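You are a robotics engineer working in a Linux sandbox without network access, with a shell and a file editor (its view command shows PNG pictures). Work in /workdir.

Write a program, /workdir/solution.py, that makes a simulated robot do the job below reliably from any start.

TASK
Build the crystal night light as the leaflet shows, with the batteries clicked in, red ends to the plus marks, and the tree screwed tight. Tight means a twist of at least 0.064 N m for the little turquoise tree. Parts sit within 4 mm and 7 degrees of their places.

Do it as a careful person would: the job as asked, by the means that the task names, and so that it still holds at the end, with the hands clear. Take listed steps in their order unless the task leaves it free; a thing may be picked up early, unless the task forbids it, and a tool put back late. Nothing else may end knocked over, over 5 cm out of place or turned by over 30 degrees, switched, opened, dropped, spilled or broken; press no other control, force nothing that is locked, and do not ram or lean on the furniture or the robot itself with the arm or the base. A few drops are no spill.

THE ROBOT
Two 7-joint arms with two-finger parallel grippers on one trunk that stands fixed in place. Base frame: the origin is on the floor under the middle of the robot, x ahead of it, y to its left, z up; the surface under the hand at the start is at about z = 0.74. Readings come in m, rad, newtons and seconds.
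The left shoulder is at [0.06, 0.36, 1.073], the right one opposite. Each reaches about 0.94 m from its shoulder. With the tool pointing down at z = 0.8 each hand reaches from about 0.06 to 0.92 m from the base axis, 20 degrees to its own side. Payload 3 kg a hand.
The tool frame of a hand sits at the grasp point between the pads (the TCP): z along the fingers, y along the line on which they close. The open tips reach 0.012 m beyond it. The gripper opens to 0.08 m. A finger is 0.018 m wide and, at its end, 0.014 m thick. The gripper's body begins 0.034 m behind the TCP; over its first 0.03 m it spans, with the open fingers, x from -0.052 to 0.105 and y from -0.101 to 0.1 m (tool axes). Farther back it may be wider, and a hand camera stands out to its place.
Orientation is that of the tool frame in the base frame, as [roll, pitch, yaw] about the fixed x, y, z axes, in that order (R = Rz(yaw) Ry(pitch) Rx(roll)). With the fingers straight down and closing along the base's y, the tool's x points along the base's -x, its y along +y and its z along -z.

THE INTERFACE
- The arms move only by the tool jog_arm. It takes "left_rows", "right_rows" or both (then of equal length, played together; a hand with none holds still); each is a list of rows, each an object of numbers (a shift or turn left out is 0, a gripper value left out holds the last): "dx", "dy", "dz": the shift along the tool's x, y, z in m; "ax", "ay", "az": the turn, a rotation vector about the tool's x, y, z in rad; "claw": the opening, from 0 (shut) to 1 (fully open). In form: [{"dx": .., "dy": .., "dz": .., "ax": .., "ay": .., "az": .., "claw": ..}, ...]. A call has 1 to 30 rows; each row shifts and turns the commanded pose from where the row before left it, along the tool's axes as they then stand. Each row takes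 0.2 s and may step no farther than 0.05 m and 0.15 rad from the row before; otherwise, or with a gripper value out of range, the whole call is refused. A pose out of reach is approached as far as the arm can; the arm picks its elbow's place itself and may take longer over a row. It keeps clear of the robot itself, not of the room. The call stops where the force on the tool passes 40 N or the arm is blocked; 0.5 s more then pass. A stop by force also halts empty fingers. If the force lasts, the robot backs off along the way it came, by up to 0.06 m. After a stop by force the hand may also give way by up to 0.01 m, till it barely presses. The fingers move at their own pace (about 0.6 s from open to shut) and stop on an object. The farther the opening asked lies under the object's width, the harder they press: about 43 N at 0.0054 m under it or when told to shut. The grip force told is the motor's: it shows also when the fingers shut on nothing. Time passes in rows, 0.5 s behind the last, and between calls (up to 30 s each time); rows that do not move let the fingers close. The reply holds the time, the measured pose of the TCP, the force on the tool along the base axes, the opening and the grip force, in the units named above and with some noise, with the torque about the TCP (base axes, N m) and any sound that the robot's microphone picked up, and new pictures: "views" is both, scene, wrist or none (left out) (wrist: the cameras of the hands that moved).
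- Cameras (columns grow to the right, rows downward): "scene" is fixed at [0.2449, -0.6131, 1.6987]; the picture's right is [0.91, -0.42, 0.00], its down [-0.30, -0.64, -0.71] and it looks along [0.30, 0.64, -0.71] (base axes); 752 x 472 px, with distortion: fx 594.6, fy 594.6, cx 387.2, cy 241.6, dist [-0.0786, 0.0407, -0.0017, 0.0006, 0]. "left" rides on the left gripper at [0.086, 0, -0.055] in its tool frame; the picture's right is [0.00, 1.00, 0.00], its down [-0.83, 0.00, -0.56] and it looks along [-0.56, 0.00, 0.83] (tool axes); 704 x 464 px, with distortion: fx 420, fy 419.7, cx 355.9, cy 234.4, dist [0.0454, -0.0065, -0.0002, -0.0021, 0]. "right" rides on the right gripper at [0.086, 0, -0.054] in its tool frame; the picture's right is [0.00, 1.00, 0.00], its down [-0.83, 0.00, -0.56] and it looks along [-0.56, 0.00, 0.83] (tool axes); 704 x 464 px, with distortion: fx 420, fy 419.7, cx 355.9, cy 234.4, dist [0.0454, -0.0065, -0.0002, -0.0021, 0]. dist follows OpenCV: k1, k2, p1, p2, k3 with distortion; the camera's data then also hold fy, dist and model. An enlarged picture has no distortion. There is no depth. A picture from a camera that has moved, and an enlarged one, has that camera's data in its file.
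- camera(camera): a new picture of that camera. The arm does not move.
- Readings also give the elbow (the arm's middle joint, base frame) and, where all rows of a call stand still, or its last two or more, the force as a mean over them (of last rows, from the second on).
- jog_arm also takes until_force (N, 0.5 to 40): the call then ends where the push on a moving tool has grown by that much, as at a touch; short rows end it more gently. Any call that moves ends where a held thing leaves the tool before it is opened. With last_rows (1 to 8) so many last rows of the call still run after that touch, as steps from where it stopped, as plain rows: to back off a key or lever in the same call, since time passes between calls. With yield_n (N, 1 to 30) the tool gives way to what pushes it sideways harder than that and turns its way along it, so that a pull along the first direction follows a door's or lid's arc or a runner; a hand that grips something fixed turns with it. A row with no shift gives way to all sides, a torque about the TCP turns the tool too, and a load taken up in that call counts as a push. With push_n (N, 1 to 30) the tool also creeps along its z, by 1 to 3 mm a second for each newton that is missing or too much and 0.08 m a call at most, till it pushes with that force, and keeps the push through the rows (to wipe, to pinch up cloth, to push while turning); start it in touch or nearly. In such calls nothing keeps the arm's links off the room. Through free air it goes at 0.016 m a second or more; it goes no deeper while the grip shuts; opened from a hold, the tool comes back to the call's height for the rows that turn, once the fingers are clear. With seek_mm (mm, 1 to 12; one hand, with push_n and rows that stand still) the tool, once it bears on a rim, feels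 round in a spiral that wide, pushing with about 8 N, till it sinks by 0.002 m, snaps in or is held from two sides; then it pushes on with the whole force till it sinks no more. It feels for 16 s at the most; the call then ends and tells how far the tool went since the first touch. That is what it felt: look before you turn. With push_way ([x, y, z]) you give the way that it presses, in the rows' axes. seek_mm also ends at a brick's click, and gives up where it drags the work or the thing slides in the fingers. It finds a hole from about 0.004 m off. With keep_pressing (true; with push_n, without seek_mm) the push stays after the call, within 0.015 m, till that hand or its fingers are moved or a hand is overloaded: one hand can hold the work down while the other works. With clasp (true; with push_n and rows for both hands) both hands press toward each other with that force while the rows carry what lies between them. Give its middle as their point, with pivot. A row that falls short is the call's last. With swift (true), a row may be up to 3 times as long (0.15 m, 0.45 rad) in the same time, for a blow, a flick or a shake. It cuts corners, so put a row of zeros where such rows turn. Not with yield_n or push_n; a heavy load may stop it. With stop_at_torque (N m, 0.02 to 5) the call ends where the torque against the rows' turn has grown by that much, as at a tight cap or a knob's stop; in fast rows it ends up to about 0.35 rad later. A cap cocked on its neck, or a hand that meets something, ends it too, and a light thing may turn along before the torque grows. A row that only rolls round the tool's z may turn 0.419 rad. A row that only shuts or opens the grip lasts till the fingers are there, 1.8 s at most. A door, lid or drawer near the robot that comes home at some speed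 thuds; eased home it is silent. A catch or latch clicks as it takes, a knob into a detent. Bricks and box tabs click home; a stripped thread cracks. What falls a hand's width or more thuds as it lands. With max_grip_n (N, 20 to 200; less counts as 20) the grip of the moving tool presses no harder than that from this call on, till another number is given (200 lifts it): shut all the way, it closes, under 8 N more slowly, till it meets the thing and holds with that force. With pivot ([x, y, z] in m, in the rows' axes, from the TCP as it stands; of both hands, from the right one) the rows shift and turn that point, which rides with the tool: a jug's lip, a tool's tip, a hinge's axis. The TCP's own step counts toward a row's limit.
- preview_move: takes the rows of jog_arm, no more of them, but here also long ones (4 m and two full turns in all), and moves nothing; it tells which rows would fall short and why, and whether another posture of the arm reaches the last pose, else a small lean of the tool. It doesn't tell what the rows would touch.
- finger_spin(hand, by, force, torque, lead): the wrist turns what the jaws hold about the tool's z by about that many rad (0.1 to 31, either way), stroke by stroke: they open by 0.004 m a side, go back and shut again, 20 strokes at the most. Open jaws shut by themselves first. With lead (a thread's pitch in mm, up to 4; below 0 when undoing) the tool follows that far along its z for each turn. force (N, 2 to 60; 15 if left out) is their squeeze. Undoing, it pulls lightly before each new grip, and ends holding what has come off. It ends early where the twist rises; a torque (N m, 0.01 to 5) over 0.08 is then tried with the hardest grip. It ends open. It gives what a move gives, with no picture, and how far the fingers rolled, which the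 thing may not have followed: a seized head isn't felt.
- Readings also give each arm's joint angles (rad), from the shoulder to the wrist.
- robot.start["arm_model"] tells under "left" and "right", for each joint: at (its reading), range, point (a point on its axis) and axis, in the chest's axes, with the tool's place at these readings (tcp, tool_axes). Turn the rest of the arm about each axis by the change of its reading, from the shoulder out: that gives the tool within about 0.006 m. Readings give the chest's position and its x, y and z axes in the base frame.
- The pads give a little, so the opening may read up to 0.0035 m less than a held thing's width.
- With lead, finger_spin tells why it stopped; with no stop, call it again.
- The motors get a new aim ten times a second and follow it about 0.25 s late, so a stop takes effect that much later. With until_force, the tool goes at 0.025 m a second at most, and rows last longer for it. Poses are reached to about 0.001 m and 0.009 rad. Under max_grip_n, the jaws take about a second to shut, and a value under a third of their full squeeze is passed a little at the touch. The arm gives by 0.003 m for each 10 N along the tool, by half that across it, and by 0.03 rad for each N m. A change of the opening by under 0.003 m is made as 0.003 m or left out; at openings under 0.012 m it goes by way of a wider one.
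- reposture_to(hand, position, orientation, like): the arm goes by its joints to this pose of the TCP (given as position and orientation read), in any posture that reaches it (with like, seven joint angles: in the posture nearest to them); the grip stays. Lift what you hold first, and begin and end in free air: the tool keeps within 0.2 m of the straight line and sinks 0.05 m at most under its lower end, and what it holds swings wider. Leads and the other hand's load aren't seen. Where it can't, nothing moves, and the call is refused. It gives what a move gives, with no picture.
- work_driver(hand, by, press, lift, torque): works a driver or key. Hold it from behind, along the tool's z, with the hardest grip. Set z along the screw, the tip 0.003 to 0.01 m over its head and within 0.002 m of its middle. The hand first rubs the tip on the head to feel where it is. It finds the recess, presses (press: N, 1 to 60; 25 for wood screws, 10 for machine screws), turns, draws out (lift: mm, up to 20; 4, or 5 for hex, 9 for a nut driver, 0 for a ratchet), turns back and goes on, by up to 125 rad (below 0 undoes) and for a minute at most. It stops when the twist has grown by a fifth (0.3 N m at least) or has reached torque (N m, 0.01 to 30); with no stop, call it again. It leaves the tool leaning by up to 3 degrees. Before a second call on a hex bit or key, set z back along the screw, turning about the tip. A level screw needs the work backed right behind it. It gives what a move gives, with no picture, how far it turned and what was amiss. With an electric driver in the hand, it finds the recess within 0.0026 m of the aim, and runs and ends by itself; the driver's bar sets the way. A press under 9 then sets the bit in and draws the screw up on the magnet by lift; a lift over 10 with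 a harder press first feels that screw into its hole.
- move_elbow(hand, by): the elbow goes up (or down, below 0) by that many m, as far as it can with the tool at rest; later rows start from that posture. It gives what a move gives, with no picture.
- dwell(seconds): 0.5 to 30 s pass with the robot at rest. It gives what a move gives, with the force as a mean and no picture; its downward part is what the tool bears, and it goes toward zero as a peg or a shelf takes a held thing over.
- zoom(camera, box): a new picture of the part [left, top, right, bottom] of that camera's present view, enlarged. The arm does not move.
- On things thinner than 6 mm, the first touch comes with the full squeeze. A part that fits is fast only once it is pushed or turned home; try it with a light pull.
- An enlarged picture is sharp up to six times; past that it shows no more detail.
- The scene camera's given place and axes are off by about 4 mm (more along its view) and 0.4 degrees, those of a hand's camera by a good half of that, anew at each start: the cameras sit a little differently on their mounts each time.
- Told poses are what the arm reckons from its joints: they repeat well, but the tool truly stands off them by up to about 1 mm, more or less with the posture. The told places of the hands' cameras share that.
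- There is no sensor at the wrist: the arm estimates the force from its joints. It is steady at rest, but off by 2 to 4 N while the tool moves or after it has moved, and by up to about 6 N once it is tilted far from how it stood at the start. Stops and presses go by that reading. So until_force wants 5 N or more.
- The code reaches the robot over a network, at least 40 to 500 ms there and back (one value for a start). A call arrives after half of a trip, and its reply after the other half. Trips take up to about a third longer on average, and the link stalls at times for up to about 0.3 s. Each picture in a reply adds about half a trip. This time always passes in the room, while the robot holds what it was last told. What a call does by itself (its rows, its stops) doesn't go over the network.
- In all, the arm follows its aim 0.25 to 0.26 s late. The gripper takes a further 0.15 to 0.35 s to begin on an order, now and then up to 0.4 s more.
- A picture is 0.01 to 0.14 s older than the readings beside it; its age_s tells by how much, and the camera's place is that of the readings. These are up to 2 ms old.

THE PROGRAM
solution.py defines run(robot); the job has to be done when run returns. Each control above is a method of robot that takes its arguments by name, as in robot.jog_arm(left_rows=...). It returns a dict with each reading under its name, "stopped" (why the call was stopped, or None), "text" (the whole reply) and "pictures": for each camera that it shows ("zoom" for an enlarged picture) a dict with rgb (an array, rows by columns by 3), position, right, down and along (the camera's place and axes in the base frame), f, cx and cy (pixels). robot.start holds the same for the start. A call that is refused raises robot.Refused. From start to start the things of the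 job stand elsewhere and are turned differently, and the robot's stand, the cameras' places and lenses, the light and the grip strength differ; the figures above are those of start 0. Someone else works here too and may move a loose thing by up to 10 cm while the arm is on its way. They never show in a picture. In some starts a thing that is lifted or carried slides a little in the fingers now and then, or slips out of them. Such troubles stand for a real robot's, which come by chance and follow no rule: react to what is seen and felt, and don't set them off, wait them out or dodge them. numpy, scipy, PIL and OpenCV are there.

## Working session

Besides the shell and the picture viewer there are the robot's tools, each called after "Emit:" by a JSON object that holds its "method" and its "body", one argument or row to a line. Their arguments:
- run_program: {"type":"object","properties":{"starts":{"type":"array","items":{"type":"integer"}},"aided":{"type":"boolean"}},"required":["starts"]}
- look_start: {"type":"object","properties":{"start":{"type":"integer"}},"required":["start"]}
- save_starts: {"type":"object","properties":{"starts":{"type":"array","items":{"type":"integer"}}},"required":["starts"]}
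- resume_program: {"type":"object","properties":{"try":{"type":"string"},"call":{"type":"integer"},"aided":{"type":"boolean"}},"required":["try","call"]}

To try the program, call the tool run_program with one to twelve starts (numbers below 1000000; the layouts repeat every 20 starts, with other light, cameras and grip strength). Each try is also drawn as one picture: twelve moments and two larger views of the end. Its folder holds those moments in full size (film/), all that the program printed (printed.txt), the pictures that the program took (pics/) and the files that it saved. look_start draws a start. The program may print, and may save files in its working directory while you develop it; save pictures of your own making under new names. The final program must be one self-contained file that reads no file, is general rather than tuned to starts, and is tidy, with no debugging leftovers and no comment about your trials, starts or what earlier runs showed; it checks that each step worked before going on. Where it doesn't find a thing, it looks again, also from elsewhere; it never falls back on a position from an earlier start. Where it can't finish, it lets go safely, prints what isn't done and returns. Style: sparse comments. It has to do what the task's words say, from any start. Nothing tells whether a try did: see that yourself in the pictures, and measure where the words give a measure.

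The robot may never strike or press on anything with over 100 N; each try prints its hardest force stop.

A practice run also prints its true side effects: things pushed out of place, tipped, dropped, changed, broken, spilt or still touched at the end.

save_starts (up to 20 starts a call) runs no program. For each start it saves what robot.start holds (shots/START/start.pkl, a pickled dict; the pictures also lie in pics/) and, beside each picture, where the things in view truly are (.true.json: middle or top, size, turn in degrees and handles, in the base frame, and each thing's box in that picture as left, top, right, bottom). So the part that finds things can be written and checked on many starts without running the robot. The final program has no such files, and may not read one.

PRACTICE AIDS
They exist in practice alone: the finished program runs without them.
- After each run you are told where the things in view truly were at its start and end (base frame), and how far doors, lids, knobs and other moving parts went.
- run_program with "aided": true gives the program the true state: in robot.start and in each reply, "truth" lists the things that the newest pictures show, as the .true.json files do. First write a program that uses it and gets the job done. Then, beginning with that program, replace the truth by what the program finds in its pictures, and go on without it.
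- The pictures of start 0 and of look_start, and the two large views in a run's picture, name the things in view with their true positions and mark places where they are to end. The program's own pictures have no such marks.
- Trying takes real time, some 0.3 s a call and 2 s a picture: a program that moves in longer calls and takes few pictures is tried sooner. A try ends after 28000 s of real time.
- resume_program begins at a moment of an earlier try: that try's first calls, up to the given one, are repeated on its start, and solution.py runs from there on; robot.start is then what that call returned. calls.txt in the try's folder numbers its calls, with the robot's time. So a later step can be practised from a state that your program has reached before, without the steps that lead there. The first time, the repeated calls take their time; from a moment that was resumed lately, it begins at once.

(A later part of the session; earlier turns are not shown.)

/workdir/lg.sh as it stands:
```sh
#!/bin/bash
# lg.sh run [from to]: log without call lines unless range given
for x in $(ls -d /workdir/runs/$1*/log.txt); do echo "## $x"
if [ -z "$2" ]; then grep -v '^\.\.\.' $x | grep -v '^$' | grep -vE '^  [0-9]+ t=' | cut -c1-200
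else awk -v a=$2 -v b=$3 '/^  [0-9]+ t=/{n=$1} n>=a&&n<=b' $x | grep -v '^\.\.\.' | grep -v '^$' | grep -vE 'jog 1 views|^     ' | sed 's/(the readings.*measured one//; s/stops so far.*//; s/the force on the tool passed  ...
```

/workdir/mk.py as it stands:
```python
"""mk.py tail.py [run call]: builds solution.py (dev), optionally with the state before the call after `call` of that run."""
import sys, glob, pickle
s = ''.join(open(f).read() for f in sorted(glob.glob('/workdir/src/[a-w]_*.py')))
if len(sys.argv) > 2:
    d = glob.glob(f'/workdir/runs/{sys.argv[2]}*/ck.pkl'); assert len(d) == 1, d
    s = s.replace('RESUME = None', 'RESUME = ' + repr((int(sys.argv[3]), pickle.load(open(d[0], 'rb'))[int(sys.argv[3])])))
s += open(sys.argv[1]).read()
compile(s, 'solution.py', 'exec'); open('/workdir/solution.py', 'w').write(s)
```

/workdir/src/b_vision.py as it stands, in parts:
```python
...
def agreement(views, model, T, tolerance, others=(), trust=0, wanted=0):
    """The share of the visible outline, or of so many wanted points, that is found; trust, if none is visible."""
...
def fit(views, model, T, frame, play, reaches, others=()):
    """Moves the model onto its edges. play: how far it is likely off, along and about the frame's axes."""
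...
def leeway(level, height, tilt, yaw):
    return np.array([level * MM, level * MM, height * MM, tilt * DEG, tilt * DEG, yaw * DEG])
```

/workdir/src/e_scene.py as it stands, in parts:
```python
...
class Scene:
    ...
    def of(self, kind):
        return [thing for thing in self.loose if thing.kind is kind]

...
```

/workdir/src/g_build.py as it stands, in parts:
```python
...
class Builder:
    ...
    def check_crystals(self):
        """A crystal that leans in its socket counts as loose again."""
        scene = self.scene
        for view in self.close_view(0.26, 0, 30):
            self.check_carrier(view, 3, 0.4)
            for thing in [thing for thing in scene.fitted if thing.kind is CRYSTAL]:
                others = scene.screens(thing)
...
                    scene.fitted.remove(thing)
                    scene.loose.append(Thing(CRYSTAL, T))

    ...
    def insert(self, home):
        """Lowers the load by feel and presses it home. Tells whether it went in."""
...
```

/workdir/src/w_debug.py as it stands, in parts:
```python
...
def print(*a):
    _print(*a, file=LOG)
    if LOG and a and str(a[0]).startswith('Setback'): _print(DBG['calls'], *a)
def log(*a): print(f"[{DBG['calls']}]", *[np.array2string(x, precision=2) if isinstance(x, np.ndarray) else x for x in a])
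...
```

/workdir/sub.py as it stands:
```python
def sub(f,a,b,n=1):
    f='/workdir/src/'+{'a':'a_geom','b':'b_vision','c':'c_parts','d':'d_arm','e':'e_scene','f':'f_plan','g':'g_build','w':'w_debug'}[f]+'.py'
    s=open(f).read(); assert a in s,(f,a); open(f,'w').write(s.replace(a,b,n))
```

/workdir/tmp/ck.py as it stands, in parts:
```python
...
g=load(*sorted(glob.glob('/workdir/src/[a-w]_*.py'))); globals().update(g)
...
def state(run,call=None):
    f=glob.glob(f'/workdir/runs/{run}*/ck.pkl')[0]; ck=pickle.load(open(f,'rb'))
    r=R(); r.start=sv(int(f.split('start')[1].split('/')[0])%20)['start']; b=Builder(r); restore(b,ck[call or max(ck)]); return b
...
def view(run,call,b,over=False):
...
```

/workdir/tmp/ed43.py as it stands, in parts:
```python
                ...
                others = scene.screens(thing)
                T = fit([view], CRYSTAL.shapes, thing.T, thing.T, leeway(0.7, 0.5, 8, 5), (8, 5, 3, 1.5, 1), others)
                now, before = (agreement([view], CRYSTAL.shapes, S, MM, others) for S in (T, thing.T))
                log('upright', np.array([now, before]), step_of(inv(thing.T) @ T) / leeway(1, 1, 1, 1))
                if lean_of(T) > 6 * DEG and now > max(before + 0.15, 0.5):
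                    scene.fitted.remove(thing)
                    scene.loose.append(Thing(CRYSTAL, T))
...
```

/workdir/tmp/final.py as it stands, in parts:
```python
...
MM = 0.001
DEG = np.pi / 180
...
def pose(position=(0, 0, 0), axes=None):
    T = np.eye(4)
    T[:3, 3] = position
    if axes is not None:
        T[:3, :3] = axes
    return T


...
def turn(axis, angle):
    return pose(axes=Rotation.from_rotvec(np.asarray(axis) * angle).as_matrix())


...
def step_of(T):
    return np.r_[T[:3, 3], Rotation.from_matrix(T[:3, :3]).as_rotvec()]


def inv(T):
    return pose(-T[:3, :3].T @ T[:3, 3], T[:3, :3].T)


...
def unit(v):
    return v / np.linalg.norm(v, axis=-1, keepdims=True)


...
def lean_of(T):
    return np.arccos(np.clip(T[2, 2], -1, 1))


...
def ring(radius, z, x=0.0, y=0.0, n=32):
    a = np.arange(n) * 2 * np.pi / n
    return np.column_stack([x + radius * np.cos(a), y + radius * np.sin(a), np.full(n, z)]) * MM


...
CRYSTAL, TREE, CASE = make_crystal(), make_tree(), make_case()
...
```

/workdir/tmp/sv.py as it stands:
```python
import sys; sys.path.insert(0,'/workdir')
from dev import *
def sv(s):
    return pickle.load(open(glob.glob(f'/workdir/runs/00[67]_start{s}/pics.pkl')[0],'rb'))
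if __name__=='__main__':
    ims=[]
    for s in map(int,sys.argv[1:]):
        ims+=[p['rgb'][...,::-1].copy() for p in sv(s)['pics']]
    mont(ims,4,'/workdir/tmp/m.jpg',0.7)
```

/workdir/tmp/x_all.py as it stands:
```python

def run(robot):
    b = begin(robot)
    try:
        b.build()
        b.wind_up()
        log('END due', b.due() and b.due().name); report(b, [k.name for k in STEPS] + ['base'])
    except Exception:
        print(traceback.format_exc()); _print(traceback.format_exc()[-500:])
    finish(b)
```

```bash
cd /workdir && grep -E "^\[|Setback" runs/030_start40/log.txt | grep -E "upright|take|Setb|seated|height|inspect cry|load cry|END" | cut -c1-150
```

```text
[476] upright [0.77 0.73] [ 0.03  0.02  0.05 -0.62 -0.37  0.97]
[476] upright [0.72 0.76] [-0.07 -0.   -0.    0.26 -0.87 -0.52]
[476] upright [0.75 0.6 ] [ 0.2   0.16 -0.03  2.08 -1.24  0.19]
[476] upright [0.19 0.25] [0.1  0.02 0.01 0.47 5.29 0.97]
[476] == take tree 4.8 [591.09 324.   760.93] lean 28 0.05 0.066
[505] upright [0.77 0.73] [-0.13 -0.04  0.03 -0.92 -0.53  0.77]
[505] upright [0.74 0.76] [ 0.09  0.12 -0.   -0.13 -1.34 -0.52]
[505] upright [0.75 0.75] [-0.04 -0.2  -0.02  0.83 -0.86  0.62]
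[505] upright [0.2 0.2] [0.06 0.04 0.   0.78 3.47 0.64]
[505] == take tree 0.8 [513.93 295.43 774.  ] lean 0 0.05 0.066
[525] height [0.34 0.71 2.51]
[526] height [0.34 0.81 2.41]
[526] upright [-0.85 -0.47  1.39 -0.38 -0.63 -0.  ]
[555] seated tree 0.74 [-0.69 -0.41  0.    0.    0.   10.63]
[560] upright [0.74 0.73] [-0.01 -0.01 -0.   -1.59  0.44  1.49]
[560] upright [0.72 0.76] [ 0.11  0.11  0.01  0.76 -1.17 -0.46]
[560] upright [0.75 0.6 ] [-0.14 -0.33 -0.03  1.38 -0.3  -0.67]
[560] upright [0.78 0.25] [ 0.35 -0.1   0.04 -4.76 15.11 -0.09]
[560] == take crystal 5.9 [682.79 146.22 817.08] lean 23 0.016 0.032
[564] inspect crystal True [0.76] [ -0.39  -0.05   0.02  -0.82   4.89 -13.46]
Setback: the hand cannot get at the crystal
[575] == take crystal 3.2 [684.1  145.33 819.57] lean 20 0.013900000000000001 0.029900000000000003
[578] inspect crystal True [0.62] [-1.1   1.43  2.37  1.05 -0.66 22.32]
[578] == take crystal 3.3 [683.   146.77 821.93] lean 20 0.013900000000000001 0.029900000000000003
[581] inspect crystal True [0.64] [-0.78 -0.35  0.59  1.05  0.55  2.57]
[583] inspect crystal True [0.79] [ 0.92 -0.3  -2.36  1.28  1.44  0.93]
[589] load crystal 0.88 [ 0.98 -0.18 -0.14  0.05 10.82  0.11] 
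[595] load crystal 0.89 [-1.27  0.09  0.7  -0.11  1.73  0.08] 
[601] inspect crystal False [0.88] [-0.18  0.6   0.    0.    0.   -0.58]
[605] == take crystal 3.5 [561.82 295.6  758.75] lean 20 0.013900000000000001 0.029900000000000003
[609] inspect crystal False [0.89] [ 0.33 -0.38  0.    0.    0.    0.69]
[611] inspect crystal False [0.95] [-0.03  0.02  0.    0.    0.   -0.11]
[617] load crystal 0.85 [-0.07 -0.04  0.04 -0.15  0.2   0.1 ] 
[622] load crystal 0.85 [-0.03 -0.09  0.01 -0.05 -0.16  0.25] 
[624] load crystal 0.52 [ 0.05  0.   -0.06  0.01 -0.12 -0.02] (0.012, np.float64(0.4537856055185257))
[627] height [ 0.65 -0.87 -0.01]
[628] height [ 0.75 -0.87 -0.01]
[632] seated crystal 0.82 [ 0.35 -0.59  0.    0.    0.   -0.35]
[637] upright [0.74 0.73] [-0.21 -0.1   0.02 -1.79  0.95  1.89]
[637] upright [0.72 0.76] [-0.    0.06 -0.01  0.92 -1.44 -0.93]
[637] upright [0.75 0.75] [-0.17 -0.44 -0.03  0.93  0.38 -0.28]
[637] upright [0.7 0.7] [ 0.17  0.14 -0.03  0.95  1.3  -1.8 ]
[637] == take case 1.2 [794.13 471.41 822.  ] lean 0 0.0232 0.0392
Setback: the arm was stopped: stopped (left hand): the held thing left the tool; the commanded pose is now the measured one
[664] upright [0.68 0.73] [-0.03  0.01  0.   -1.68  0.49  0.77]
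[664] upright [0.72 0.76] [ 0.01  0.04  0.    1.06 -0.96 -0.23]
[664] upright [0.75 0.75] [-0.16 -0.43 -0.03  0.74  0.19 -0.46]
[664] upright [0.7 0.7] [ 0.2   0.21 -0.02  1.07  0.97 -0.15]
[664] == take case 1.4 [803.79 481.59 822.  ] lean 0 0.0232 0.0392
[685] height [1.21 0.28 0.14]
[686] height [0.91 0.18 0.04]
[690] seated case 0.88 [0.02 0.01 0.   0.   0.   0.03]
[693] END due None
```

```bash
cd /workdir && cat > tmp/ed44.py <<'E'
import sys; sys.path.insert(0,'/workdir')
from sub import sub
sub('g', """                T = fit([view], CRYSTAL.shapes, thing.T, thing.T, leeway(0.7, 0.5, 8, 5), (8, 5, 3, 1.5, 1), others)
                now, before = (agreement([view], CRYSTAL.shapes, S, MM, others) for S in (T, thing.T))
                log('upright', np.array([now, before]), step_of(inv(thing.T) @ T) / leeway(1, 1, 1, 1))
                if lean_of(T) > 6 * DEG and now > max(before + 0.15, 0.5):
""", """                poses = [fit([view], CRYSTAL.shapes, thing.T @ tilt, thing.T, leeway(0.7, 0.5, 6, 10), (5, 3, 1.5, 1), others)
                         for tilt in [pose()] + [turn(axis, 14 * DEG) for axis in unit(ring(1, 0, n=6))]]
                shares = [agreement([view], CRYSTAL.shapes, T, MM, others) for T in poses]
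                T = poses[np.argmax(np.add(shares, [0.15 * (lean_of(T) < 6 * DEG) for T in poses]))]
                log('upright', np.array(shares), step_of(inv(thing.T) @ T) / leeway(1, 1, 1, 1))
                if lean_of(T) > 6 * DEG and max(shares) > 0.5:
""")
E
python tmp/ed44.py; cd tmp; cat > t13.py <<'E'
from ck import *
import builtins
g['log']=lambda *a: a[0]=='upright' and builtins.print('  ',a[1].round(2).tolist(),a[2].round(1)); g['agreement']=g['_agreement']
for c in (476,505,560,637,664):
    b=state('030_start40',c-1); v=view('030_start40',c,b); b.close_view=lambda *a:[v]; builtins.print(c); b.check_crystals(); builtins.print(len(b.scene.of(CRYSTAL)))
E
python t13.py
```

```text
476
   [0.77, 0.05, 0.06, 0.05, 0.27, 0.38, 0.1] [-0.   0.   0.1 -0.6 -0.3  1.3]
   [0.72, 0.1, 0.06, 0.05, 0.29, 0.29, 0.14] [-0.1  0.   0.   0.3 -1.  -0.4]
   [0.75, 0.27, 0.17, 0.18, 0.1, 0.19, 0.26] [ 0.2  0.1 -0.   1.9 -1.2  0.8]
   [0.25, 0.26, 0.32, 0.67, 0.09, 0.0, 0.35] [ 0.2 -0.   0.  -8.4 18.2 -0.2]
1
505
   [0.77, 0.0, 0.06, 0.1, 0.27, 0.38, 0.1] [-0.1 -0.   0.  -0.8 -0.5  1. ]
   [0.74, 0.1, 0.06, 0.0, 0.4, 0.29, 0.1] [ 0.1  0.1 -0.  -0.1 -1.5 -0.6]
   [0.75, 0.33, 0.22, 0.0, 0.1, 0.25, 0.26] [-0.  -0.2 -0.   1.  -0.9  0.7]
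   [0.2, 0.29, 0.23, 0.67, 0.09, 0.0, 0.35] [ 0.2 -0.1  0.  -8.6 17.9 -1.8]
1
560
   [0.74, 0.06, 0.0, 0.19, 0.18, 0.05, 0.05] [-0.   0.   0.  -1.5  0.5  1.8]
   [0.72, 0.1, 0.06, 0.1, 0.4, 0.18, 0.14] [ 0.1  0.1  0.   0.8 -1.2 -0.6]
   [0.75, 0.75, 0.22, 0.0, 0.0, 0.25, 0.33] [-0.1 -0.3 -0.   1.6 -0.3 -1. ]
   [0.33, 0.33, 0.32, 0.79, 0.0, 0.0, 0.14] [  0.   -0.2  -0.   -7.6  16.5 -11.4]
1
637
   [0.74, 0.24, 0.05, 0.24, 0.18, 0.32, 0.05] [-0.2 -0.1  0.  -1.7  1.1  2.8]
   [0.72, 0.14, 0.12, 0.05, 0.33, 0.29, 0.72] [-0.   0.  -0.   1.  -1.5 -1.2]
   [0.75, 0.33, 0.22, 0.09, 0.05, 0.31, 0.31] [-0.2 -0.4 -0.   1.   0.4 -0.7]
   [0.7, 0.09, 0.17, 0.7, 0.0, 0.17, 0.18] [ 0.2  0.1 -0.   0.7  1.4 -3.3]
0
664
   [0.68, 0.11, 0.09, 0.1, 0.18, 0.38, 0.05] [-0.   0.   0.  -1.6  0.5  1. ]
   [0.72, 0.1, 0.06, 0.1, 0.29, 0.29, 0.14] [-0.   0.   0.   1.  -1.  -0.4]
   [0.75, 0.75, 0.22, 0.23, 0.11, 0.33, 0.33] [-0.2 -0.4 -0.   0.8  0.2 -0.7]
   [0.7, 0.09, 0.18, 0.1, 0.0, 0.14, 0.12] [ 0.3  0.2 -0.   1.1  0.8 -1.4]
0
```

```bash
cd /workdir; python mk.py tmp/x_all.py; cat sm.py; ls runs/029_start41 | grep -v ov_; tail -3 runs/029_start41/printed.txt
```

```text
"""sm.py run: compact summary"""
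import sys,glob,re
for f in sorted(glob.glob(f'/workdir/runs/{sys.argv[1]}*/log.txt')):
    print('##',f.split('/')[-2]); out=''
    for l in open(f):
        l=l.rstrip()
        if m:=re.match(r'\[(\d+)\] == take (\w+) ([\d.]+) .* lean (\d+) ([\d.]+)',l): out+=f'\n{m[1]} {m[2]} c{m[3]} l{m[4]} w{float(m[5])*1000:.0f}'
        elif m:=re.match(r'\[\d+\] height \[(.*)\]',l): out+=f' h{float(m[1].split()[2]):.1f}'
        elif m:=re.match(r'\[\d+\] rolled (\S+) (.*)',l): out+=f' rolled{float(m[1]):.1f}'+('T' if 'rose to the torque' in m[2] else '['+m[2][:120]+']')
        elif m:=re.match(r'\[\d+\] top (\S+)',l): out+=f' top{float(m[1]):.1f}'
        elif m:=re.match(r'\[\d+\] (seated|load) \w+ (\S+) \[(.*?)\]',l):
            v=[float(x) for x in m[3].split()]; d=sum(x*x for x in v[:3])**.5; a=sum(x*x for x in v[3:])**.5
            if m[1]=='seated': out+=f' S{m[2]}/{d:.1f}'
            elif float(m[2])<0.7 or d>2.5 or a>3: out+=f' load{m[2]}/{d:.1f}/{a:.0f}'
        elif m:=re.match(r'\[\d+\] carrier (\S+)',l):
            if float(m[1])<0.55: out+=f' car{m[1]}'
        elif m:=re.match(r'\[\d+\] inspect \w+ (\w+) \[(.*?)\]',l):
            s=max(map(float,m[2].split()))
            if s<0.6: out+=f' insp{s}'
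        elif 'calibration' in l: out+='\n'+re.sub(r' +',' ',l)
        elif 'glance True' in l: out+='\n'+l
        elif 'REFUSED' in l: out+=' R'
        elif l.startswith('Setback') or 'Error' in l or ' END ' in l: out+='\n'+l[:110]
        elif re.match(r'  \d+ t=',l):
            if m:=re.search(r'WALL=(\S+)',l): out+=f' W{m[1]}' if int(m[1])<8 else ''
            if (m:=re.search(r'dq=(\S+)',l)) and float(m[1])>0.4: out+=f' dq{m[1]}@{l.split()[0]}'
            if (m:=re.search(r'ELBOW=(\S+) room=(\S+)',l)) and int(m[1])>60: out+=f' E{m[1]}/{m[2]}@{l.split()[0]}'
            if 'leant' in l: out+=f' LEANT@{l.split()[0]}'
            if 'seek_' in l: out+=' seek'
            if m:=re.search(r'limit at (\d+) N',l): out+=f' !!{m[1]}N@{l.split()[0]}'
            if m:=re.search(r'heard: (.*?)( stops| fingers|$)',l): out+=f' <{m[1]}>'
    print(out.strip())
calls.txt
ck.pkl
film
film.png
log.txt
pics
printed.txt
solution.py
```

Emit:
{"method": "run_program", "body": {
  "starts": [46,47,48,49,50,51,52,53]
}}

```text
start 46: the program ran to its end; ended at 961 s after 506 calls; force stops 2, the hardest at 40 N; side effects: none; picture: runs/031_start46/film.png
truly, at the start (base frame, m): weighted lamp base middle [0.47, 0.161, 0.764], turned 118.0 degrees; green lamp board middle [0.304, 0.366, 0.746], turned 163.0 degrees; lamp cover middle [0.446, 0.402, 0.775], turned -168.0 degrees; rose quartz crystal middle [0.251, 0.073, 0.759], turned -144.0 degrees; rose quartz crystal middle [0.287, 0.252, 0.759], turned -90.0 degrees; rose quartz crystal middle [0.427, -0.089, 0.759], turned 46.0 degrees; rose quartz crystal middle [0.548, 0.013, 0.747], turned -14.0 degrees; clear case middle [0.668, 0.43, 0.822], turned 84.0 degrees; blue battery middle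 [0.241, -0.092, 0.747], turned -85.0 degrees; blue battery middle [0.498, -0.098, 0.747], turned 69.0 degrees; blue battery middle [0.279, 0.361, 0.749], turned 86.0 degrees; little turquoise tree middle [0.324, 0.151, 0.761], turned 101.0 degrees; green sign middle [0.531, -0.265, 0.779], turned -90.0 degrees; leaflet middle [0.718, 0.114, 0.873], turned -76.0 degrees; crystal block middle [0.471, -0.002, 0.748], turned -95.0 degrees; stand shelf middle [0.462, -0.265, 0.758], turned -90.0 degrees
truly, at the end (base frame, m): weighted lamp base middle [0.469, 0.162, 0.764], turned 119.0 degrees; lamp cover middle [0.468, 0.161, 0.793], turned 119.0 degrees; rose quartz crystal middle [0.455, 0.116, 0.818], turned -122.0 degrees; rose quartz crystal middle [0.424, 0.174, 0.818], turned -61.0 degrees; rose quartz crystal middle [0.513, 0.149, 0.818], turned 59.0 degrees; rose quartz crystal middle [0.384, 0.336, 0.747], turned 0.0 degrees; clear case middle [0.668, 0.43, 0.822], turned 84.0 degrees; little turquoise tree middle [0.324, 0.151, 0.761], turned 101.0 degrees; stepped side middle [0.433, -0.651, 0.85], turned -90.0 degrees; stepped side middle [0.433, -0.699, 0.85], turned -90.0 degrees; walnut stand base middle [0.433, -0.5, 0.749], turned -90.0 degrees; leaflet middle [0.72, -0.43, 0.873], turned -90.0 degrees; slotted block middle [0.434, -0.675, 0.75], turned -90.0 degrees; leaflet middle [0.718, 0.114, 0.873], turned -76.0 degrees; green sign middle [0.531, -0.265, 0.779], turned -90.0 degrees; purple amethyst tree middle [0.401, -0.765, 0.772], turned -90.0 degrees
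180 Setback: the battery is not in its place
400 Setback: the crystal lies badly in the fingers
401 Setback: there is no place for the crystal
411 Setback: there is no place for the crystal
419 Setback: there is no place for the crystal
427 Setback: there is no place for the crystal
435 Setback: there is no place for the crystal
443 Setback: there is no place for the crystal
451 Setback: there is no place for the crystal
459 Setback: there is no place for the crystal
467 Setback: there is no place for the crystal
475 Setback: there is no place for the crystal
483 Setback: there is no place for the crystal
491 Setback: there is no place for the crystal
499 Setback: there is no place for the crystal
499 Setback: there is no place for the crystal

start 47: the program ran to its end; ended at 1049 s after 465 calls; force stops 0; side effects: none; picture: runs/031_start47/film.png
truly, at the start (base frame, m): weighted lamp base middle [0.369, 0.263, 0.764], turned 81.0 degrees; green lamp board middle [0.298, 0.421, 0.746], turned -100.0 degrees; lamp cover middle [0.428, 0.459, 0.775], turned 5.0 degrees; rose quartz crystal middle [0.587, 0.294, 0.759], turned -75.0 degrees; rose quartz crystal middle [0.486, 0.275, 0.759], turned -97.0 degrees; rose quartz crystal middle [0.51, 0.014, 0.759], turned 71.0 degrees; rose quartz crystal middle [0.471, 0.016, 0.759], turned -79.0 degrees; clear case middle [0.664, 0.484, 0.822], turned 171.0 degrees; blue battery middle [0.365, 0.076, 0.747], turned 152.0 degrees; blue battery middle [0.484, 0.217, 0.747], turned 115.0 degrees; blue battery middle [0.317, 0.397, 0.749], turned -98.0 degrees; little turquoise tree middle [0.557, 0.156, 0.761], turned 123.0 degrees; green sign middle [0.531, -0.165, 0.779], turned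 -90.0 degrees; leaflet middle [0.742, 0.181, 0.873], turned -97.0 degrees; stand shelf middle [0.462, -0.165, 0.758], turned -90.0 degrees; crystal block middle [0.456, 0.1, 0.748], turned -90.0 degrees
truly, at the end (base frame, m): weighted lamp base middle [0.369, 0.263, 0.764], turned 81.0 degrees; lamp cover middle [0.369, 0.263, 0.793], turned -9.0 degrees; rose quartz crystal middle [0.341, 0.3, 0.818], turned 111.0 degrees; rose quartz crystal middle [0.396, 0.225, 0.818], turned -130.0 degrees; rose quartz crystal middle [0.331, 0.235, 0.818], turned 52.0 degrees; rose quartz crystal middle [0.406, 0.29, 0.818], turned -69.0 degrees; clear case middle [0.369, 0.263, 0.84], turned 171.0 degrees; little turquoise tree middle [0.369, 0.263, 0.855], turned 134.0 degrees; stepped side middle [0.433, -0.551, 0.85], turned -90.0 degrees; stepped side middle [0.433, -0.599, 0.85], turned -90.0 degrees; slotted block middle [0.434, -0.575, 0.75], turned -90.0 degrees; purple amethyst tree middle [0.401, -0.665, 0.772], turned -90.0 degrees; walnut stand base middle [0.433, -0.4, 0.749], turned -90.0 degrees; leaflet middle [0.72, -0.33, 0.873], turned -90.0 degrees; leaflet middle [0.742, 0.181, 0.873], turned -97.0 degrees; crystal block middle [0.456, 0.1, 0.748], turned -90.0 degrees
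164 Setback: the cover is not where it was

start 48: the program ran to its end; ended at 815 s after 420 calls; force stops 0; side effects: none; picture: runs/031_start48/film.png
truly, at the start (base frame, m): weighted lamp base middle [0.589, 0.217, 0.764], turned 89.0 degrees; green lamp board middle [0.467, 0.434, 0.746], turned 107.0 degrees; lamp cover middle [0.612, 0.432, 0.775], turned -65.0 degrees; rose quartz crystal middle [0.393, 0.019, 0.759], turned -47.0 degrees; rose quartz crystal middle [0.419, 0.339, 0.759], turned 45.0 degrees; rose quartz crystal middle [0.402, 0.214, 0.759], turned -111.0 degrees; rose quartz crystal middle [0.467, 0.205, 0.759], turned 85.0 degrees; clear case middle [0.782, 0.432, 0.822], turned -116.0 degrees; blue battery middle [0.41, 0.16, 0.747], turned -122.0 degrees; blue battery middle [0.503, -0.086, 0.747], turned 31.0 degrees; blue battery middle [0.432, 0.272, 0.747], turned 134.0 degrees; little turquoise tree middle [0.465, -0.006, 0.761], turned 85.0 degrees; battery rest middle [0.476, 0.075, 0.748], turned -90.0 degrees; stand shelf middle [0.456, -0.215, 0.758], turned -90.0 degrees; stand shelf middle [0.534, -0.215, 0.758], turned -90.0 degrees; crystal block middle [0.606, 0.05, 0.748], turned -90.0 degrees
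truly, at the end (base frame, m): weighted lamp base middle [0.588, 0.217, 0.764], turned 89.0 degrees; lamp cover middle [0.588, 0.217, 0.793], turned -90.0 degrees; rose quartz crystal middle [0.556, 0.25, 0.818], turned 0.0 degrees; rose quartz crystal middle [0.622, 0.25, 0.818], turned 60.0 degrees; rose quartz crystal middle [0.622, 0.184, 0.818], turned -120.0 degrees; rose quartz crystal middle [0.556, 0.184, 0.818], turned 120.0 degrees; clear case middle [0.588, 0.217, 0.84], turned -180.0 degrees; little turquoise tree middle [0.588, 0.217, 0.855], turned 69.0 degrees; stepped side middle [0.583, -0.601, 0.85], turned -90.0 degrees; stepped side middle [0.583, -0.649, 0.85], turned -90.0 degrees; walnut stand base middle [0.583, -0.45, 0.749], turned -90.0 degrees; orange carnelian tree middle [0.471, -0.715, 0.772], turned -90.0 degrees; slotted block middle [0.584, -0.625, 0.75], turned -90.0 degrees; purple amethyst tree middle [0.551, -0.715, 0.772], turned -90.0 degrees; leaflet middle [0.844, 0.098, 0.873], turned -99.0 degrees; crystal block middle [0.606, 0.05, 0.748], turned -90.0 degrees

start 49: the program ran to its end; ended at 808 s after 412 calls; force stops 0; side effects: none; picture: runs/031_start49/film.png
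truly, at the start (base frame, m): weighted lamp base middle [0.597, 0.197, 0.764], turned -87.0 degrees; green lamp board middle [0.458, 0.38, 0.746], turned -88.0 degrees; lamp cover middle [0.609, 0.4, 0.775], turned 144.0 degrees; rose quartz crystal middle [0.72, 0.007, 0.759], turned -21.0 degrees; rose quartz crystal middle [0.464, 0.236, 0.759], turned -59.0 degrees; rose quartz crystal middle [0.685, -0.019, 0.759], turned 67.0 degrees; rose quartz crystal middle [0.683, 0.058, 0.759], turned 87.0 degrees; clear case middle [0.799, 0.49, 0.822], turned -81.0 degrees; blue battery middle [0.415, 0.428, 0.747], turned 18.0 degrees; blue battery middle [0.414, 0.166, 0.747], turned -44.0 degrees; blue battery middle [0.625, -0.084, 0.747], turned -26.0 degrees; little turquoise tree middle [0.463, 0.005, 0.761], turned 89.0 degrees; stand shelf middle [0.456, -0.215, 0.758], turned -90.0 degrees; battery rest middle [0.443, 0.125, 0.748], turned -88.0 degrees; stand shelf middle [0.534, -0.215, 0.758], turned -90.0 degrees; crystal block middle [0.606, 0.05, 0.748], turned -90.0 degrees
truly, at the end (base frame, m): weighted lamp base middle [0.596, 0.197, 0.764], turned -87.0 degrees; lamp cover middle [0.596, 0.197, 0.793], turned 94.0 degrees; rose quartz crystal middle [0.632, 0.166, 0.818], turned -57.0 degrees; rose quartz crystal middle [0.562, 0.228, 0.818], turned -56.0 degrees; rose quartz crystal middle [0.566, 0.162, 0.818], turned 63.0 degrees; rose quartz crystal middle [0.628, 0.232, 0.818], turned 124.0 degrees; clear case middle [0.596, 0.197, 0.84], turned -86.0 degrees; little turquoise tree middle [0.596, 0.197, 0.855], turned -9.0 degrees; stepped side middle [0.583, -0.601, 0.85], turned -90.0 degrees; stepped side middle [0.583, -0.649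, 0.85], turned -90.0 degrees; walnut stand base middle [0.583, -0.45, 0.749], turned -90.0 degrees; orange carnelian tree middle [0.471, -0.715, 0.772], turned -90.0 degrees; slotted block middle [0.584, -0.625, 0.75], turned -90.0 degrees; purple amethyst tree middle [0.551, -0.715, 0.772], turned -90.0 degrees; leaflet middle [0.878, 0.168, 0.873], turned -96.0 degrees; crystal block middle [0.606, 0.05, 0.748], turned -90.0 degrees

start 50: the program ran to its end; ended at 823 s after 412 calls; force stops 0; side effects: none; picture: runs/031_start50/film.png
truly, at the start (base frame, m): weighted lamp base middle [0.543, 0.196, 0.764], turned 168.0 degrees; green lamp board middle [0.418, 0.345, 0.746], turned -96.0 degrees; lamp cover middle [0.556, 0.403, 0.775], turned 2.0 degrees; rose quartz crystal middle [0.411, 0.133, 0.759], turned -29.0 degrees; rose quartz crystal middle [0.362, 0.094, 0.759], turned -102.0 degrees; rose quartz crystal middle [0.593, 0.072, 0.759], turned 96.0 degrees; rose quartz crystal middle [0.403, -0.051, 0.759], turned -70.0 degrees; clear case middle [0.732, 0.4, 0.822], turned -146.0 degrees; blue battery middle [0.429, -0.113, 0.747], turned 168.0 degrees; blue battery middle [0.365, 0.184, 0.747], turned -49.0 degrees; blue battery middle [0.392, 0.343, 0.749], turned -106.0 degrees; little turquoise tree middle [0.543, -0.098, 0.761], turned 37.0 degrees; green sign middle [0.631, -0.265, 0.779], turned -90.0 degrees; leaflet middle [0.801, 0.067, 0.873], turned -89.0 degrees; stand shelf middle [0.562, -0.265, 0.758], turned -90.0 degrees; crystal block middle [0.556, 0.0, 0.748], turned -90.0 degrees
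truly, at the end (base frame, m): weighted lamp base middle [0.543, 0.197, 0.764], turned 168.0 degrees; lamp cover middle [0.543, 0.197, 0.793], turned -12.0 degrees; rose quartz crystal middle [0.504, 0.171, 0.818], turned -12.0 degrees; rose quartz crystal middle [0.517, 0.235, 0.818], turned -72.0 degrees; rose quartz crystal middle [0.569, 0.157, 0.818], turned 108.0 degrees; rose quartz crystal middle [0.581, 0.222, 0.818], turned -12.0 degrees; clear case middle [0.543, 0.197, 0.84], turned 168.0 degrees; little turquoise tree middle [0.543, 0.197, 0.855], turned 66.0 degrees; stepped side middle [0.533, -0.651, 0.85], turned -90.0 degrees; walnut stand base middle [0.533, -0.5, 0.749], turned -90.0 degrees; stepped side middle [0.533, -0.699, 0.85], turned -90.0 degrees; slotted block middle [0.534, -0.675, 0.75], turned -90.0 degrees; leaflet middle [0.801, 0.067, 0.873], turned -89.0 degrees; orange carnelian tree middle [0.421, -0.765, 0.772], turned -90.0 degrees; purple amethyst tree middle [0.501, -0.765, 0.772], turned -90.0 degrees; stand shelf middle [0.484, -0.265, 0.758], turned -90.0 degrees

start 51: the program ran to its end; ended at 785 s after 422 calls; force stops 0; side effects: none; picture: runs/031_start51/film.png
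truly, at the start (base frame, m): weighted lamp base middle [0.473, 0.173, 0.764], turned 90.0 degrees; green lamp board middle [0.344, 0.451, 0.746], turned -73.0 degrees; lamp cover middle [0.48, 0.351, 0.775], turned -76.0 degrees; rose quartz crystal middle [0.594, 0.259, 0.759], turned -75.0 degrees; rose quartz crystal middle [0.335, 0.292, 0.759], turned -89.0 degrees; rose quartz crystal middle [0.466, -0.109, 0.759], turned 35.0 degrees; rose quartz crystal middle [0.585, 0.023, 0.759], turned 52.0 degrees; clear case middle [0.655, 0.386, 0.822], turned 82.0 degrees; blue battery middle [0.336, 0.139, 0.747], turned -145.0 degrees; blue battery middle [0.364, 0.209, 0.747], turned -49.0 degrees; blue battery middle [0.379, 0.314, 0.747], turned 123.0 degrees; little turquoise tree middle [0.383, -0.062, 0.761], turned 174.0 degrees; battery rest middle [0.376, 0.025, 0.748], turned -90.0 degrees; crystal block middle [0.506, 0.0, 0.748], turned -90.0 degrees; stand shelf middle [0.434, -0.265, 0.758], turned -90.0 degrees; stand shelf middle [0.356, -0.265, 0.758], turned -90.0 degrees
truly, at the end (base frame, m): weighted lamp base middle [0.473, 0.17, 0.764], turned 90.0 degrees; lamp cover middle [0.473, 0.171, 0.793], turned -90.0 degrees; rose quartz crystal middle [0.507, 0.203, 0.818], turned -120.0 degrees; rose quartz crystal middle [0.441, 0.138, 0.818], turned -62.0 degrees; rose quartz crystal middle [0.506, 0.138, 0.818], turned 60.0 degrees; rose quartz crystal middle [0.44, 0.204, 0.818], turned 60.0 degrees; clear case middle [0.474, 0.172, 0.84], turned 90.0 degrees; little turquoise tree middle [0.473, 0.171, 0.855], turned 41.0 degrees; stepped side middle [0.483, -0.651, 0.85], turned -90.0 degrees; stepped side middle [0.483, -0.699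, 0.85], turned -90.0 degrees; walnut stand base middle [0.483, -0.5, 0.749], turned -90.0 degrees; slotted block middle [0.484, -0.675, 0.75], turned -90.0 degrees; purple amethyst tree middle [0.451, -0.765, 0.772], turned -90.0 degrees; stand shelf middle [0.434, -0.265, 0.758], turned -90.0 degrees; green sign middle [0.581, -0.265, 0.779], turned -90.0 degrees; stand shelf middle [0.512, -0.265, 0.758], turned -90.0 degrees

start 52: the program ran to its end; ended at 830 s after 428 calls; force stops 0; side effects: none; picture: runs/031_start52/film.png
truly, at the start (base frame, m): weighted lamp base middle [0.503, 0.209, 0.764], turned -14.0 degrees; green lamp board middle [0.434, 0.375, 0.746], turned 174.0 degrees; lamp cover middle [0.565, 0.373, 0.775], turned -97.0 degrees; rose quartz crystal middle [0.486, -0.076, 0.759], turned -115.0 degrees; rose quartz crystal middle [0.704, 0.175, 0.759], turned 77.0 degrees; rose quartz crystal middle [0.499, 0.082, 0.759], turned -88.0 degrees; rose quartz crystal middle [0.481, -0.132, 0.759], turned 62.0 degrees; clear case middle [0.768, 0.422, 0.822], turned 44.0 degrees; blue battery middle [0.613, -0.09, 0.747], turned -153.0 degrees; blue battery middle [0.684, -0.091, 0.747], turned 7.0 degrees; blue battery middle [0.65, 0.258, 0.747], turned 143.0 degrees; little turquoise tree middle [0.669, 0.087, 0.761], turned -125.0 degrees; stand shelf middle [0.534, -0.265, 0.758], turned -90.0 degrees; stand shelf middle [0.612, -0.265, 0.758], turned -90.0 degrees; stand shelf middle [0.456, -0.265, 0.758], turned -90.0 degrees; shelf rest middle [0.561, -0.265, 0.754], turned -90.0 degrees
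truly, at the end (base frame, m): weighted lamp base middle [0.504, 0.209, 0.764], turned -14.0 degrees; lamp cover middle [0.504, 0.209, 0.793], turned -103.0 degrees; rose quartz crystal middle [0.543, 0.233, 0.818], turned -103.0 degrees; rose quartz crystal middle [0.479, 0.248, 0.818], turned 77.0 degrees; rose quartz crystal middle [0.529, 0.169, 0.818], turned -43.0 degrees; rose quartz crystal middle [0.464, 0.184, 0.818], turned 137.0 degrees; clear case middle [0.504, 0.21, 0.84], turned -13.0 degrees; little turquoise tree middle [0.504, 0.209, 0.855], turned 102.0 degrees; stepped side middle [0.583, -0.651, 0.85], turned -90.0 degrees; walnut stand base middle [0.583, -0.5, 0.749], turned -90.0 degrees; stepped side middle [0.583, -0.699, 0.85], turned -90.0 degrees; leaflet middle [0.87, 0.103, 0.873], turned -94.0 degrees; slotted block middle [0.584, -0.675, 0.75], turned -90.0 degrees; orange carnelian tree middle [0.471, -0.765, 0.772], turned -90.0 degrees; stand shelf middle [0.456, -0.265, 0.758], turned -90.0 degrees; stand shelf middle [0.534, -0.265, 0.758], turned -90.0 degrees

start 53: the program ran to its end; ended at 793 s after 421 calls; force stops 0; side effects: none; picture: runs/031_start53/film.png
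truly, at the start (base frame, m): weighted lamp base middle [0.583, 0.189, 0.764], turned -86.0 degrees; green lamp board middle [0.452, 0.374, 0.746], turned -71.0 degrees; lamp cover middle [0.6, 0.396, 0.775], turned -38.0 degrees; rose quartz crystal middle [0.48, 0.174, 0.759], turned 84.0 degrees; rose quartz crystal middle [0.711, 0.086, 0.759], turned 19.0 degrees; rose quartz crystal middle [0.474, -0.041, 0.759], turned 157.0 degrees; rose quartz crystal middle [0.68, 0.004, 0.759], turned -53.0 degrees; clear case middle [0.807, 0.428, 0.822], turned 155.0 degrees; blue battery middle [0.44, 0.093, 0.747], turned -73.0 degrees; blue battery middle [0.407, -0.101, 0.747], turned -7.0 degrees; blue battery middle [0.446, 0.333, 0.749], turned -40.0 degrees; little turquoise tree middle [0.666, -0.097, 0.761], turned 11.0 degrees; green sign middle [0.681, -0.265, 0.779], turned -90.0 degrees; stand shelf middle [0.612, -0.265, 0.758], turned -90.0 degrees; stand shelf middle [0.534, -0.265, 0.758], turned -90.0 degrees; shelf rest middle [0.561, -0.265, 0.754], turned -90.0 degrees
truly, at the end (base frame, m): weighted lamp base middle [0.581, 0.188, 0.764], turned -86.0 degrees; lamp cover middle [0.581, 0.188, 0.793], turned -85.0 degrees; rose quartz crystal middle [0.546, 0.218, 0.818], turned 63.0 degrees; rose quartz crystal middle [0.617, 0.158, 0.818], turned 5.0 degrees; rose quartz crystal middle [0.551, 0.152, 0.818], turned -178.0 degrees; rose quartz crystal middle [0.612, 0.223, 0.818], turned 5.0 degrees; clear case middle [0.581, 0.187, 0.84], turned 95.0 degrees; little turquoise tree middle [0.581, 0.188, 0.855], turned 103.0 degrees; stepped side middle [0.583, -0.651, 0.85], turned -90.0 degrees; walnut stand base middle [0.583, -0.5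, 0.749], turned -90.0 degrees; stepped side middle [0.583, -0.699, 0.85], turned -90.0 degrees; leaflet middle [0.877, 0.095, 0.873], turned -100.0 degrees; slotted block middle [0.584, -0.675, 0.75], turned -90.0 degrees; orange carnelian tree middle [0.471, -0.765, 0.772], turned -90.0 degrees; stand shelf middle [0.456, -0.265, 0.758], turned -90.0 degrees; stand shelf middle [0.534, -0.265, 0.758], turned -90.0 degrees
34 Setback: the battery is not where it was
```

```bash
cd /workdir; python sm.py 031_start46 | cut -c1-200 | uniq; W=230 ./lg.sh 031_start46 372 401 | grep -v "^     " | sed 's/ F=\[/ [/; s/  */ /g' | cut -c1-170
```

```text
## 031_start46
[27] calibration [-0.56 -1.57 -5.41 -2.28 -2.35 -0.46 0.08 0.95 0. 0. 0. 4.37] [0.57 0.93 0.66 0.92]
29 battery c1.8 l0 w14 load0.81/3.2/0 h4.5 <snap> h-1.1 S0.86/1.2
58 battery c3.0 l0 w14 <snap> h1.1 h1.1 S0.79/1.3
[104] calibration [ 0.47 -0.61 1.36 0.81 0.3 -1.17 0.66 -0.86 0. 0. 0. -1.32] [0.83 0.92 0.87 0.76]
104 battery_R c13.3 l20 w14
132 battery c3.9 l0 w14 insp0.59 load0.82/5.5/26 h1.4 h-2.1 top3.1 !!40N@165 top2.8 !!40N@169 top6.0 top-0.4 S0.37/3.4
Setback: the battery is not in its place
192 battery c7.1 l14 w14
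196 battery c5.0 l14 w14
199 battery c5.2 l22 w14 h3.2 <snap> h-1.3 S0.9/1.2
226 board c3.8 l20 w17 insp0.59 h-0.9 h-1.2 S0.94/0.2
255 cover c1.1 l0 w24 car0.54 h-0.4 h-0.9 S0.99/1.3
283 crystal c0.9 l0 w14
287 crystal c0.9 l0 w14 h-0.8 h-0.8 S0.87/1.2
313 crystal c1.6 l0 w14 h-0.1 h-0.1 S0.87/0.8
344 crystal c3.1 l20 w14 h-0.3 h-0.4 S0.85/0.6
370 crystal c2.8 l0 w16
374 crystal c2.8 l0 w16 load0.81/0.5/3 h11.8 seek h12.0
Setback: the crystal lies badly in the fingers
Setback: there is no place for the crystal
Setback: there is no place for the crystal E252/68@500 E115/56@504
[506] END due crystal
## /workdir/runs/031_start46/log.txt
 372 t=690.8 rep L0 p=[542. 15.8 812.9] [2.4 3. 0.8] w=23.2 g=0 q=0.59,0.54,0.03,2.05,-0.04,0.56,0.41 way=0.61 
 373 t=692.4 jog L2 p=[542.1 16.1 813. ] [2.9 2.8 0.5] w=32.2 g=0 
 374 t=693.3 jog L1 views=wrist p=[542.1 16.1 813. ] [2.9 2.8 0.5] w=32.2 g=0 
[374] inspect crystal False [0.67] [-4.12 -0.54 0. 0. -0. -0.21]
[374] == take crystal 2.8 [538.65 15.14 746.93] lean 0 0.016 0.032
 375 t=696.6 rep L0 p=[538. 15.5 812.8] [ 2.6 2.5 -0.7] w=32.2 g=0 q=0.62,0.53,0.01,2.06,-0.01,0.55,0.40 way=0.03 
 376 t=697.8 jog L2 p=[538.1 15.4 812.7] [ 2.5 2.5 -0.6] w=32.2 g=0 
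 377 t=698.7 jog L1 views=wrist p=[538.1 15.4 812.8] [ 2.7 2.5 -0.5] w=32.2 g=0 
[377] inspect crystal False [0.7] [ 0. -0.17 -0. 0. 0. -0. ]
 378 t=700.8 jog L6 p=[537.4 14.5 781. ] [ 2.4 -0.4 2.5] w=32.2 g=0 
 379 t=701.7 jog L1 views=wrist p=[537.5 14.6 781.1] [ 2.4 -0.4 2.3] w=32.2 g=0 
[379] inspect crystal False [0.79] [ 0.07 -0.03 0. 0. 0. 0.07]
 380 t=703.4 jog L4 until=9 p=[538.1 15.5 768.3] [2.6 0.6 1.6] w=32.2 g=0 
 381 t=705.5 jog L7 until=9 p=[538.4 14.8 754. ] [0.8 3.2 1.8] w=32.2 g=0 
 382 t=707.3 jog L3 max_g=40 p=[538.3 14.8 753.9] [0.9 3.1 1.8] w=14.7 g=26 
 383 t=708.8 jog L4 p=[538. 15.1 767.5] [3.1 3.3 0.6] w=14.7 g=28 
 384 t=709.9 jog L2 p=[538.3 14.7 792.7] [ 1.8 0.4 -0.9] w=14.7 g=27 
 385 t=710.9 jog L1 views=wrist p=[538.1 14.7 793.1] [ 1.6 0.9 -0.3] w=14.7 g=27 
[385] load crystal 0.81 [ 0.43 0.07 -0.33 0.05 3.02 -0.41] 
 386 t=713.8 rep L0 p=[537.7 15.4 892.9] [2.2 1.7 0.3] w=14.7 g=27 q=0.60,0.36,0.02,2.07,-0.01,0.70,0.39 way=0.21 
 387 t=715.9 rep L0 p=[404.3 154.7 893.1] [ 4.3 1.7 -1.1] w=14.7 g=27 q=0.47,0.15,-0.23,2.45,0.84,1.20,0.51 way=0.85 
 388 t=717.6 rep L0 p=[415.2 149.6 891.3] [ 1.7 1.1 -0.3] w=14.7 g=27 q=0.41,0.23,-0.31,2.58,1.44,1.38,0.35 way=0.60 
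 389 t=719.3 rep L0 p=[479.9 213. 892.7] [-1.3 -0.1 0.3] w=14.7 g=27 q=0.41,0.30,-0.47,2.70,2.03,1.57,0.19 way=0.60 
 390 t=720.4 rep L0 p=[480.1 212.4 859.5] [0.2 1.4 0.3] w=14.7 g=27 q=0.39,0.44,-0.43,2.66,2.06,1.64,0.14 way=0.13 
 391 t=721.4 jog L1 views=wrist p=[480.1 212.4 859.7] [0. 1.6 0.3] w=14.7 g=27 
[391] load crystal 0.85 [ 0.51 0.19 -0.48 -0.12 0.46 0.23] 
[391] carrier 0.95 [ 0.41 -1.87 0. 0. 0. -0.25]
 392 t=723.1 jog L4 p=[481.3 210.1 833. ] [ 2.8 1. -0.2] w=14.7 g=27 
 393 t=724.0 jog L1 views=wrist p=[481.2 210. 833.2] [ 2.9 0.9 -0.3] w=14.7 g=26 
[393] load crystal 0.79 [ 0.81 -0.01 -0.73 -0.01 0.78 -0.24] 
[393] carrier 0.94 [-0.02 -0.31 0. 0. 0. 0.03]
 394 t=725.8 jog L4 until=7 p=[481.4 209.2 829.4] [1.3 1.9 0. ] w=14.7 g=27 
 395 t=727.6 jog L3 until=7 p=[481.3 209.8 828.1] [ 0.7 0.5 -0.3] w=14.7 g=27 row 3: touch 
[395] height [ 0.05 0.44 11.82]
 396 t=734.9 jog L12 push_=12 seek_=3 p=[477.3 209.5 828.3] [ 2.7 -0.2 0.6] w=14.7 g=28 row 12: it sank and bears again, or is held from two sides; the commanded pose is 
[396] height [-3.95 0.14 12.02]
 397 t=736.4 jog L4 p=[481.3 209.6 857.9] [ 1. 1.4 -0.9] w=14.7 g=27 ELBOW=37 room=67 q=0.36,0.42,-0.40,2.65,2.06,1.59,0.15 
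 398 t=737.3 jog L1 views=wrist p=[481.2 209.5 858. ] [ 1. 1.4 -0.7] w=14.7 g=27 
[398] load crystal 0.88 [ 0.83 -0.03 -0.5 0.06 0.32 0.3 ] 
[398] carrier 0.95 [-1.78 0.11 0. 0. 0. 0.72]
 399 t=739.1 jog L4 p=[478.7 208.5 831.1] [ 1.3 0.8 -0.8] w=14.7 g=27 
 400 t=740.0 jog L1 views=wrist p=[478.7 208.4 831.4] [ 1.3 0.9 -0.7] w=14.7 g=27 
[400] load crystal 0.83 [ 0.4 -0.01 -0.42 -0.01 -0.17 -0.18] 
[400] carrier 0.94 [ 0.16 0.13 0. 0. 0. -0.11]
Setback: the crystal lies badly in the fingers
 401 t=742.0 jog L5 p=[479.4 209. 859.8] [ 1.1 0.8 -1.5] w=14.7 g=27 ELBOW=35 room=69 q=0.36,0.41,-0.39,2.67,2.07,1.58,0.15 
Setback: there is no place for the crystal
```

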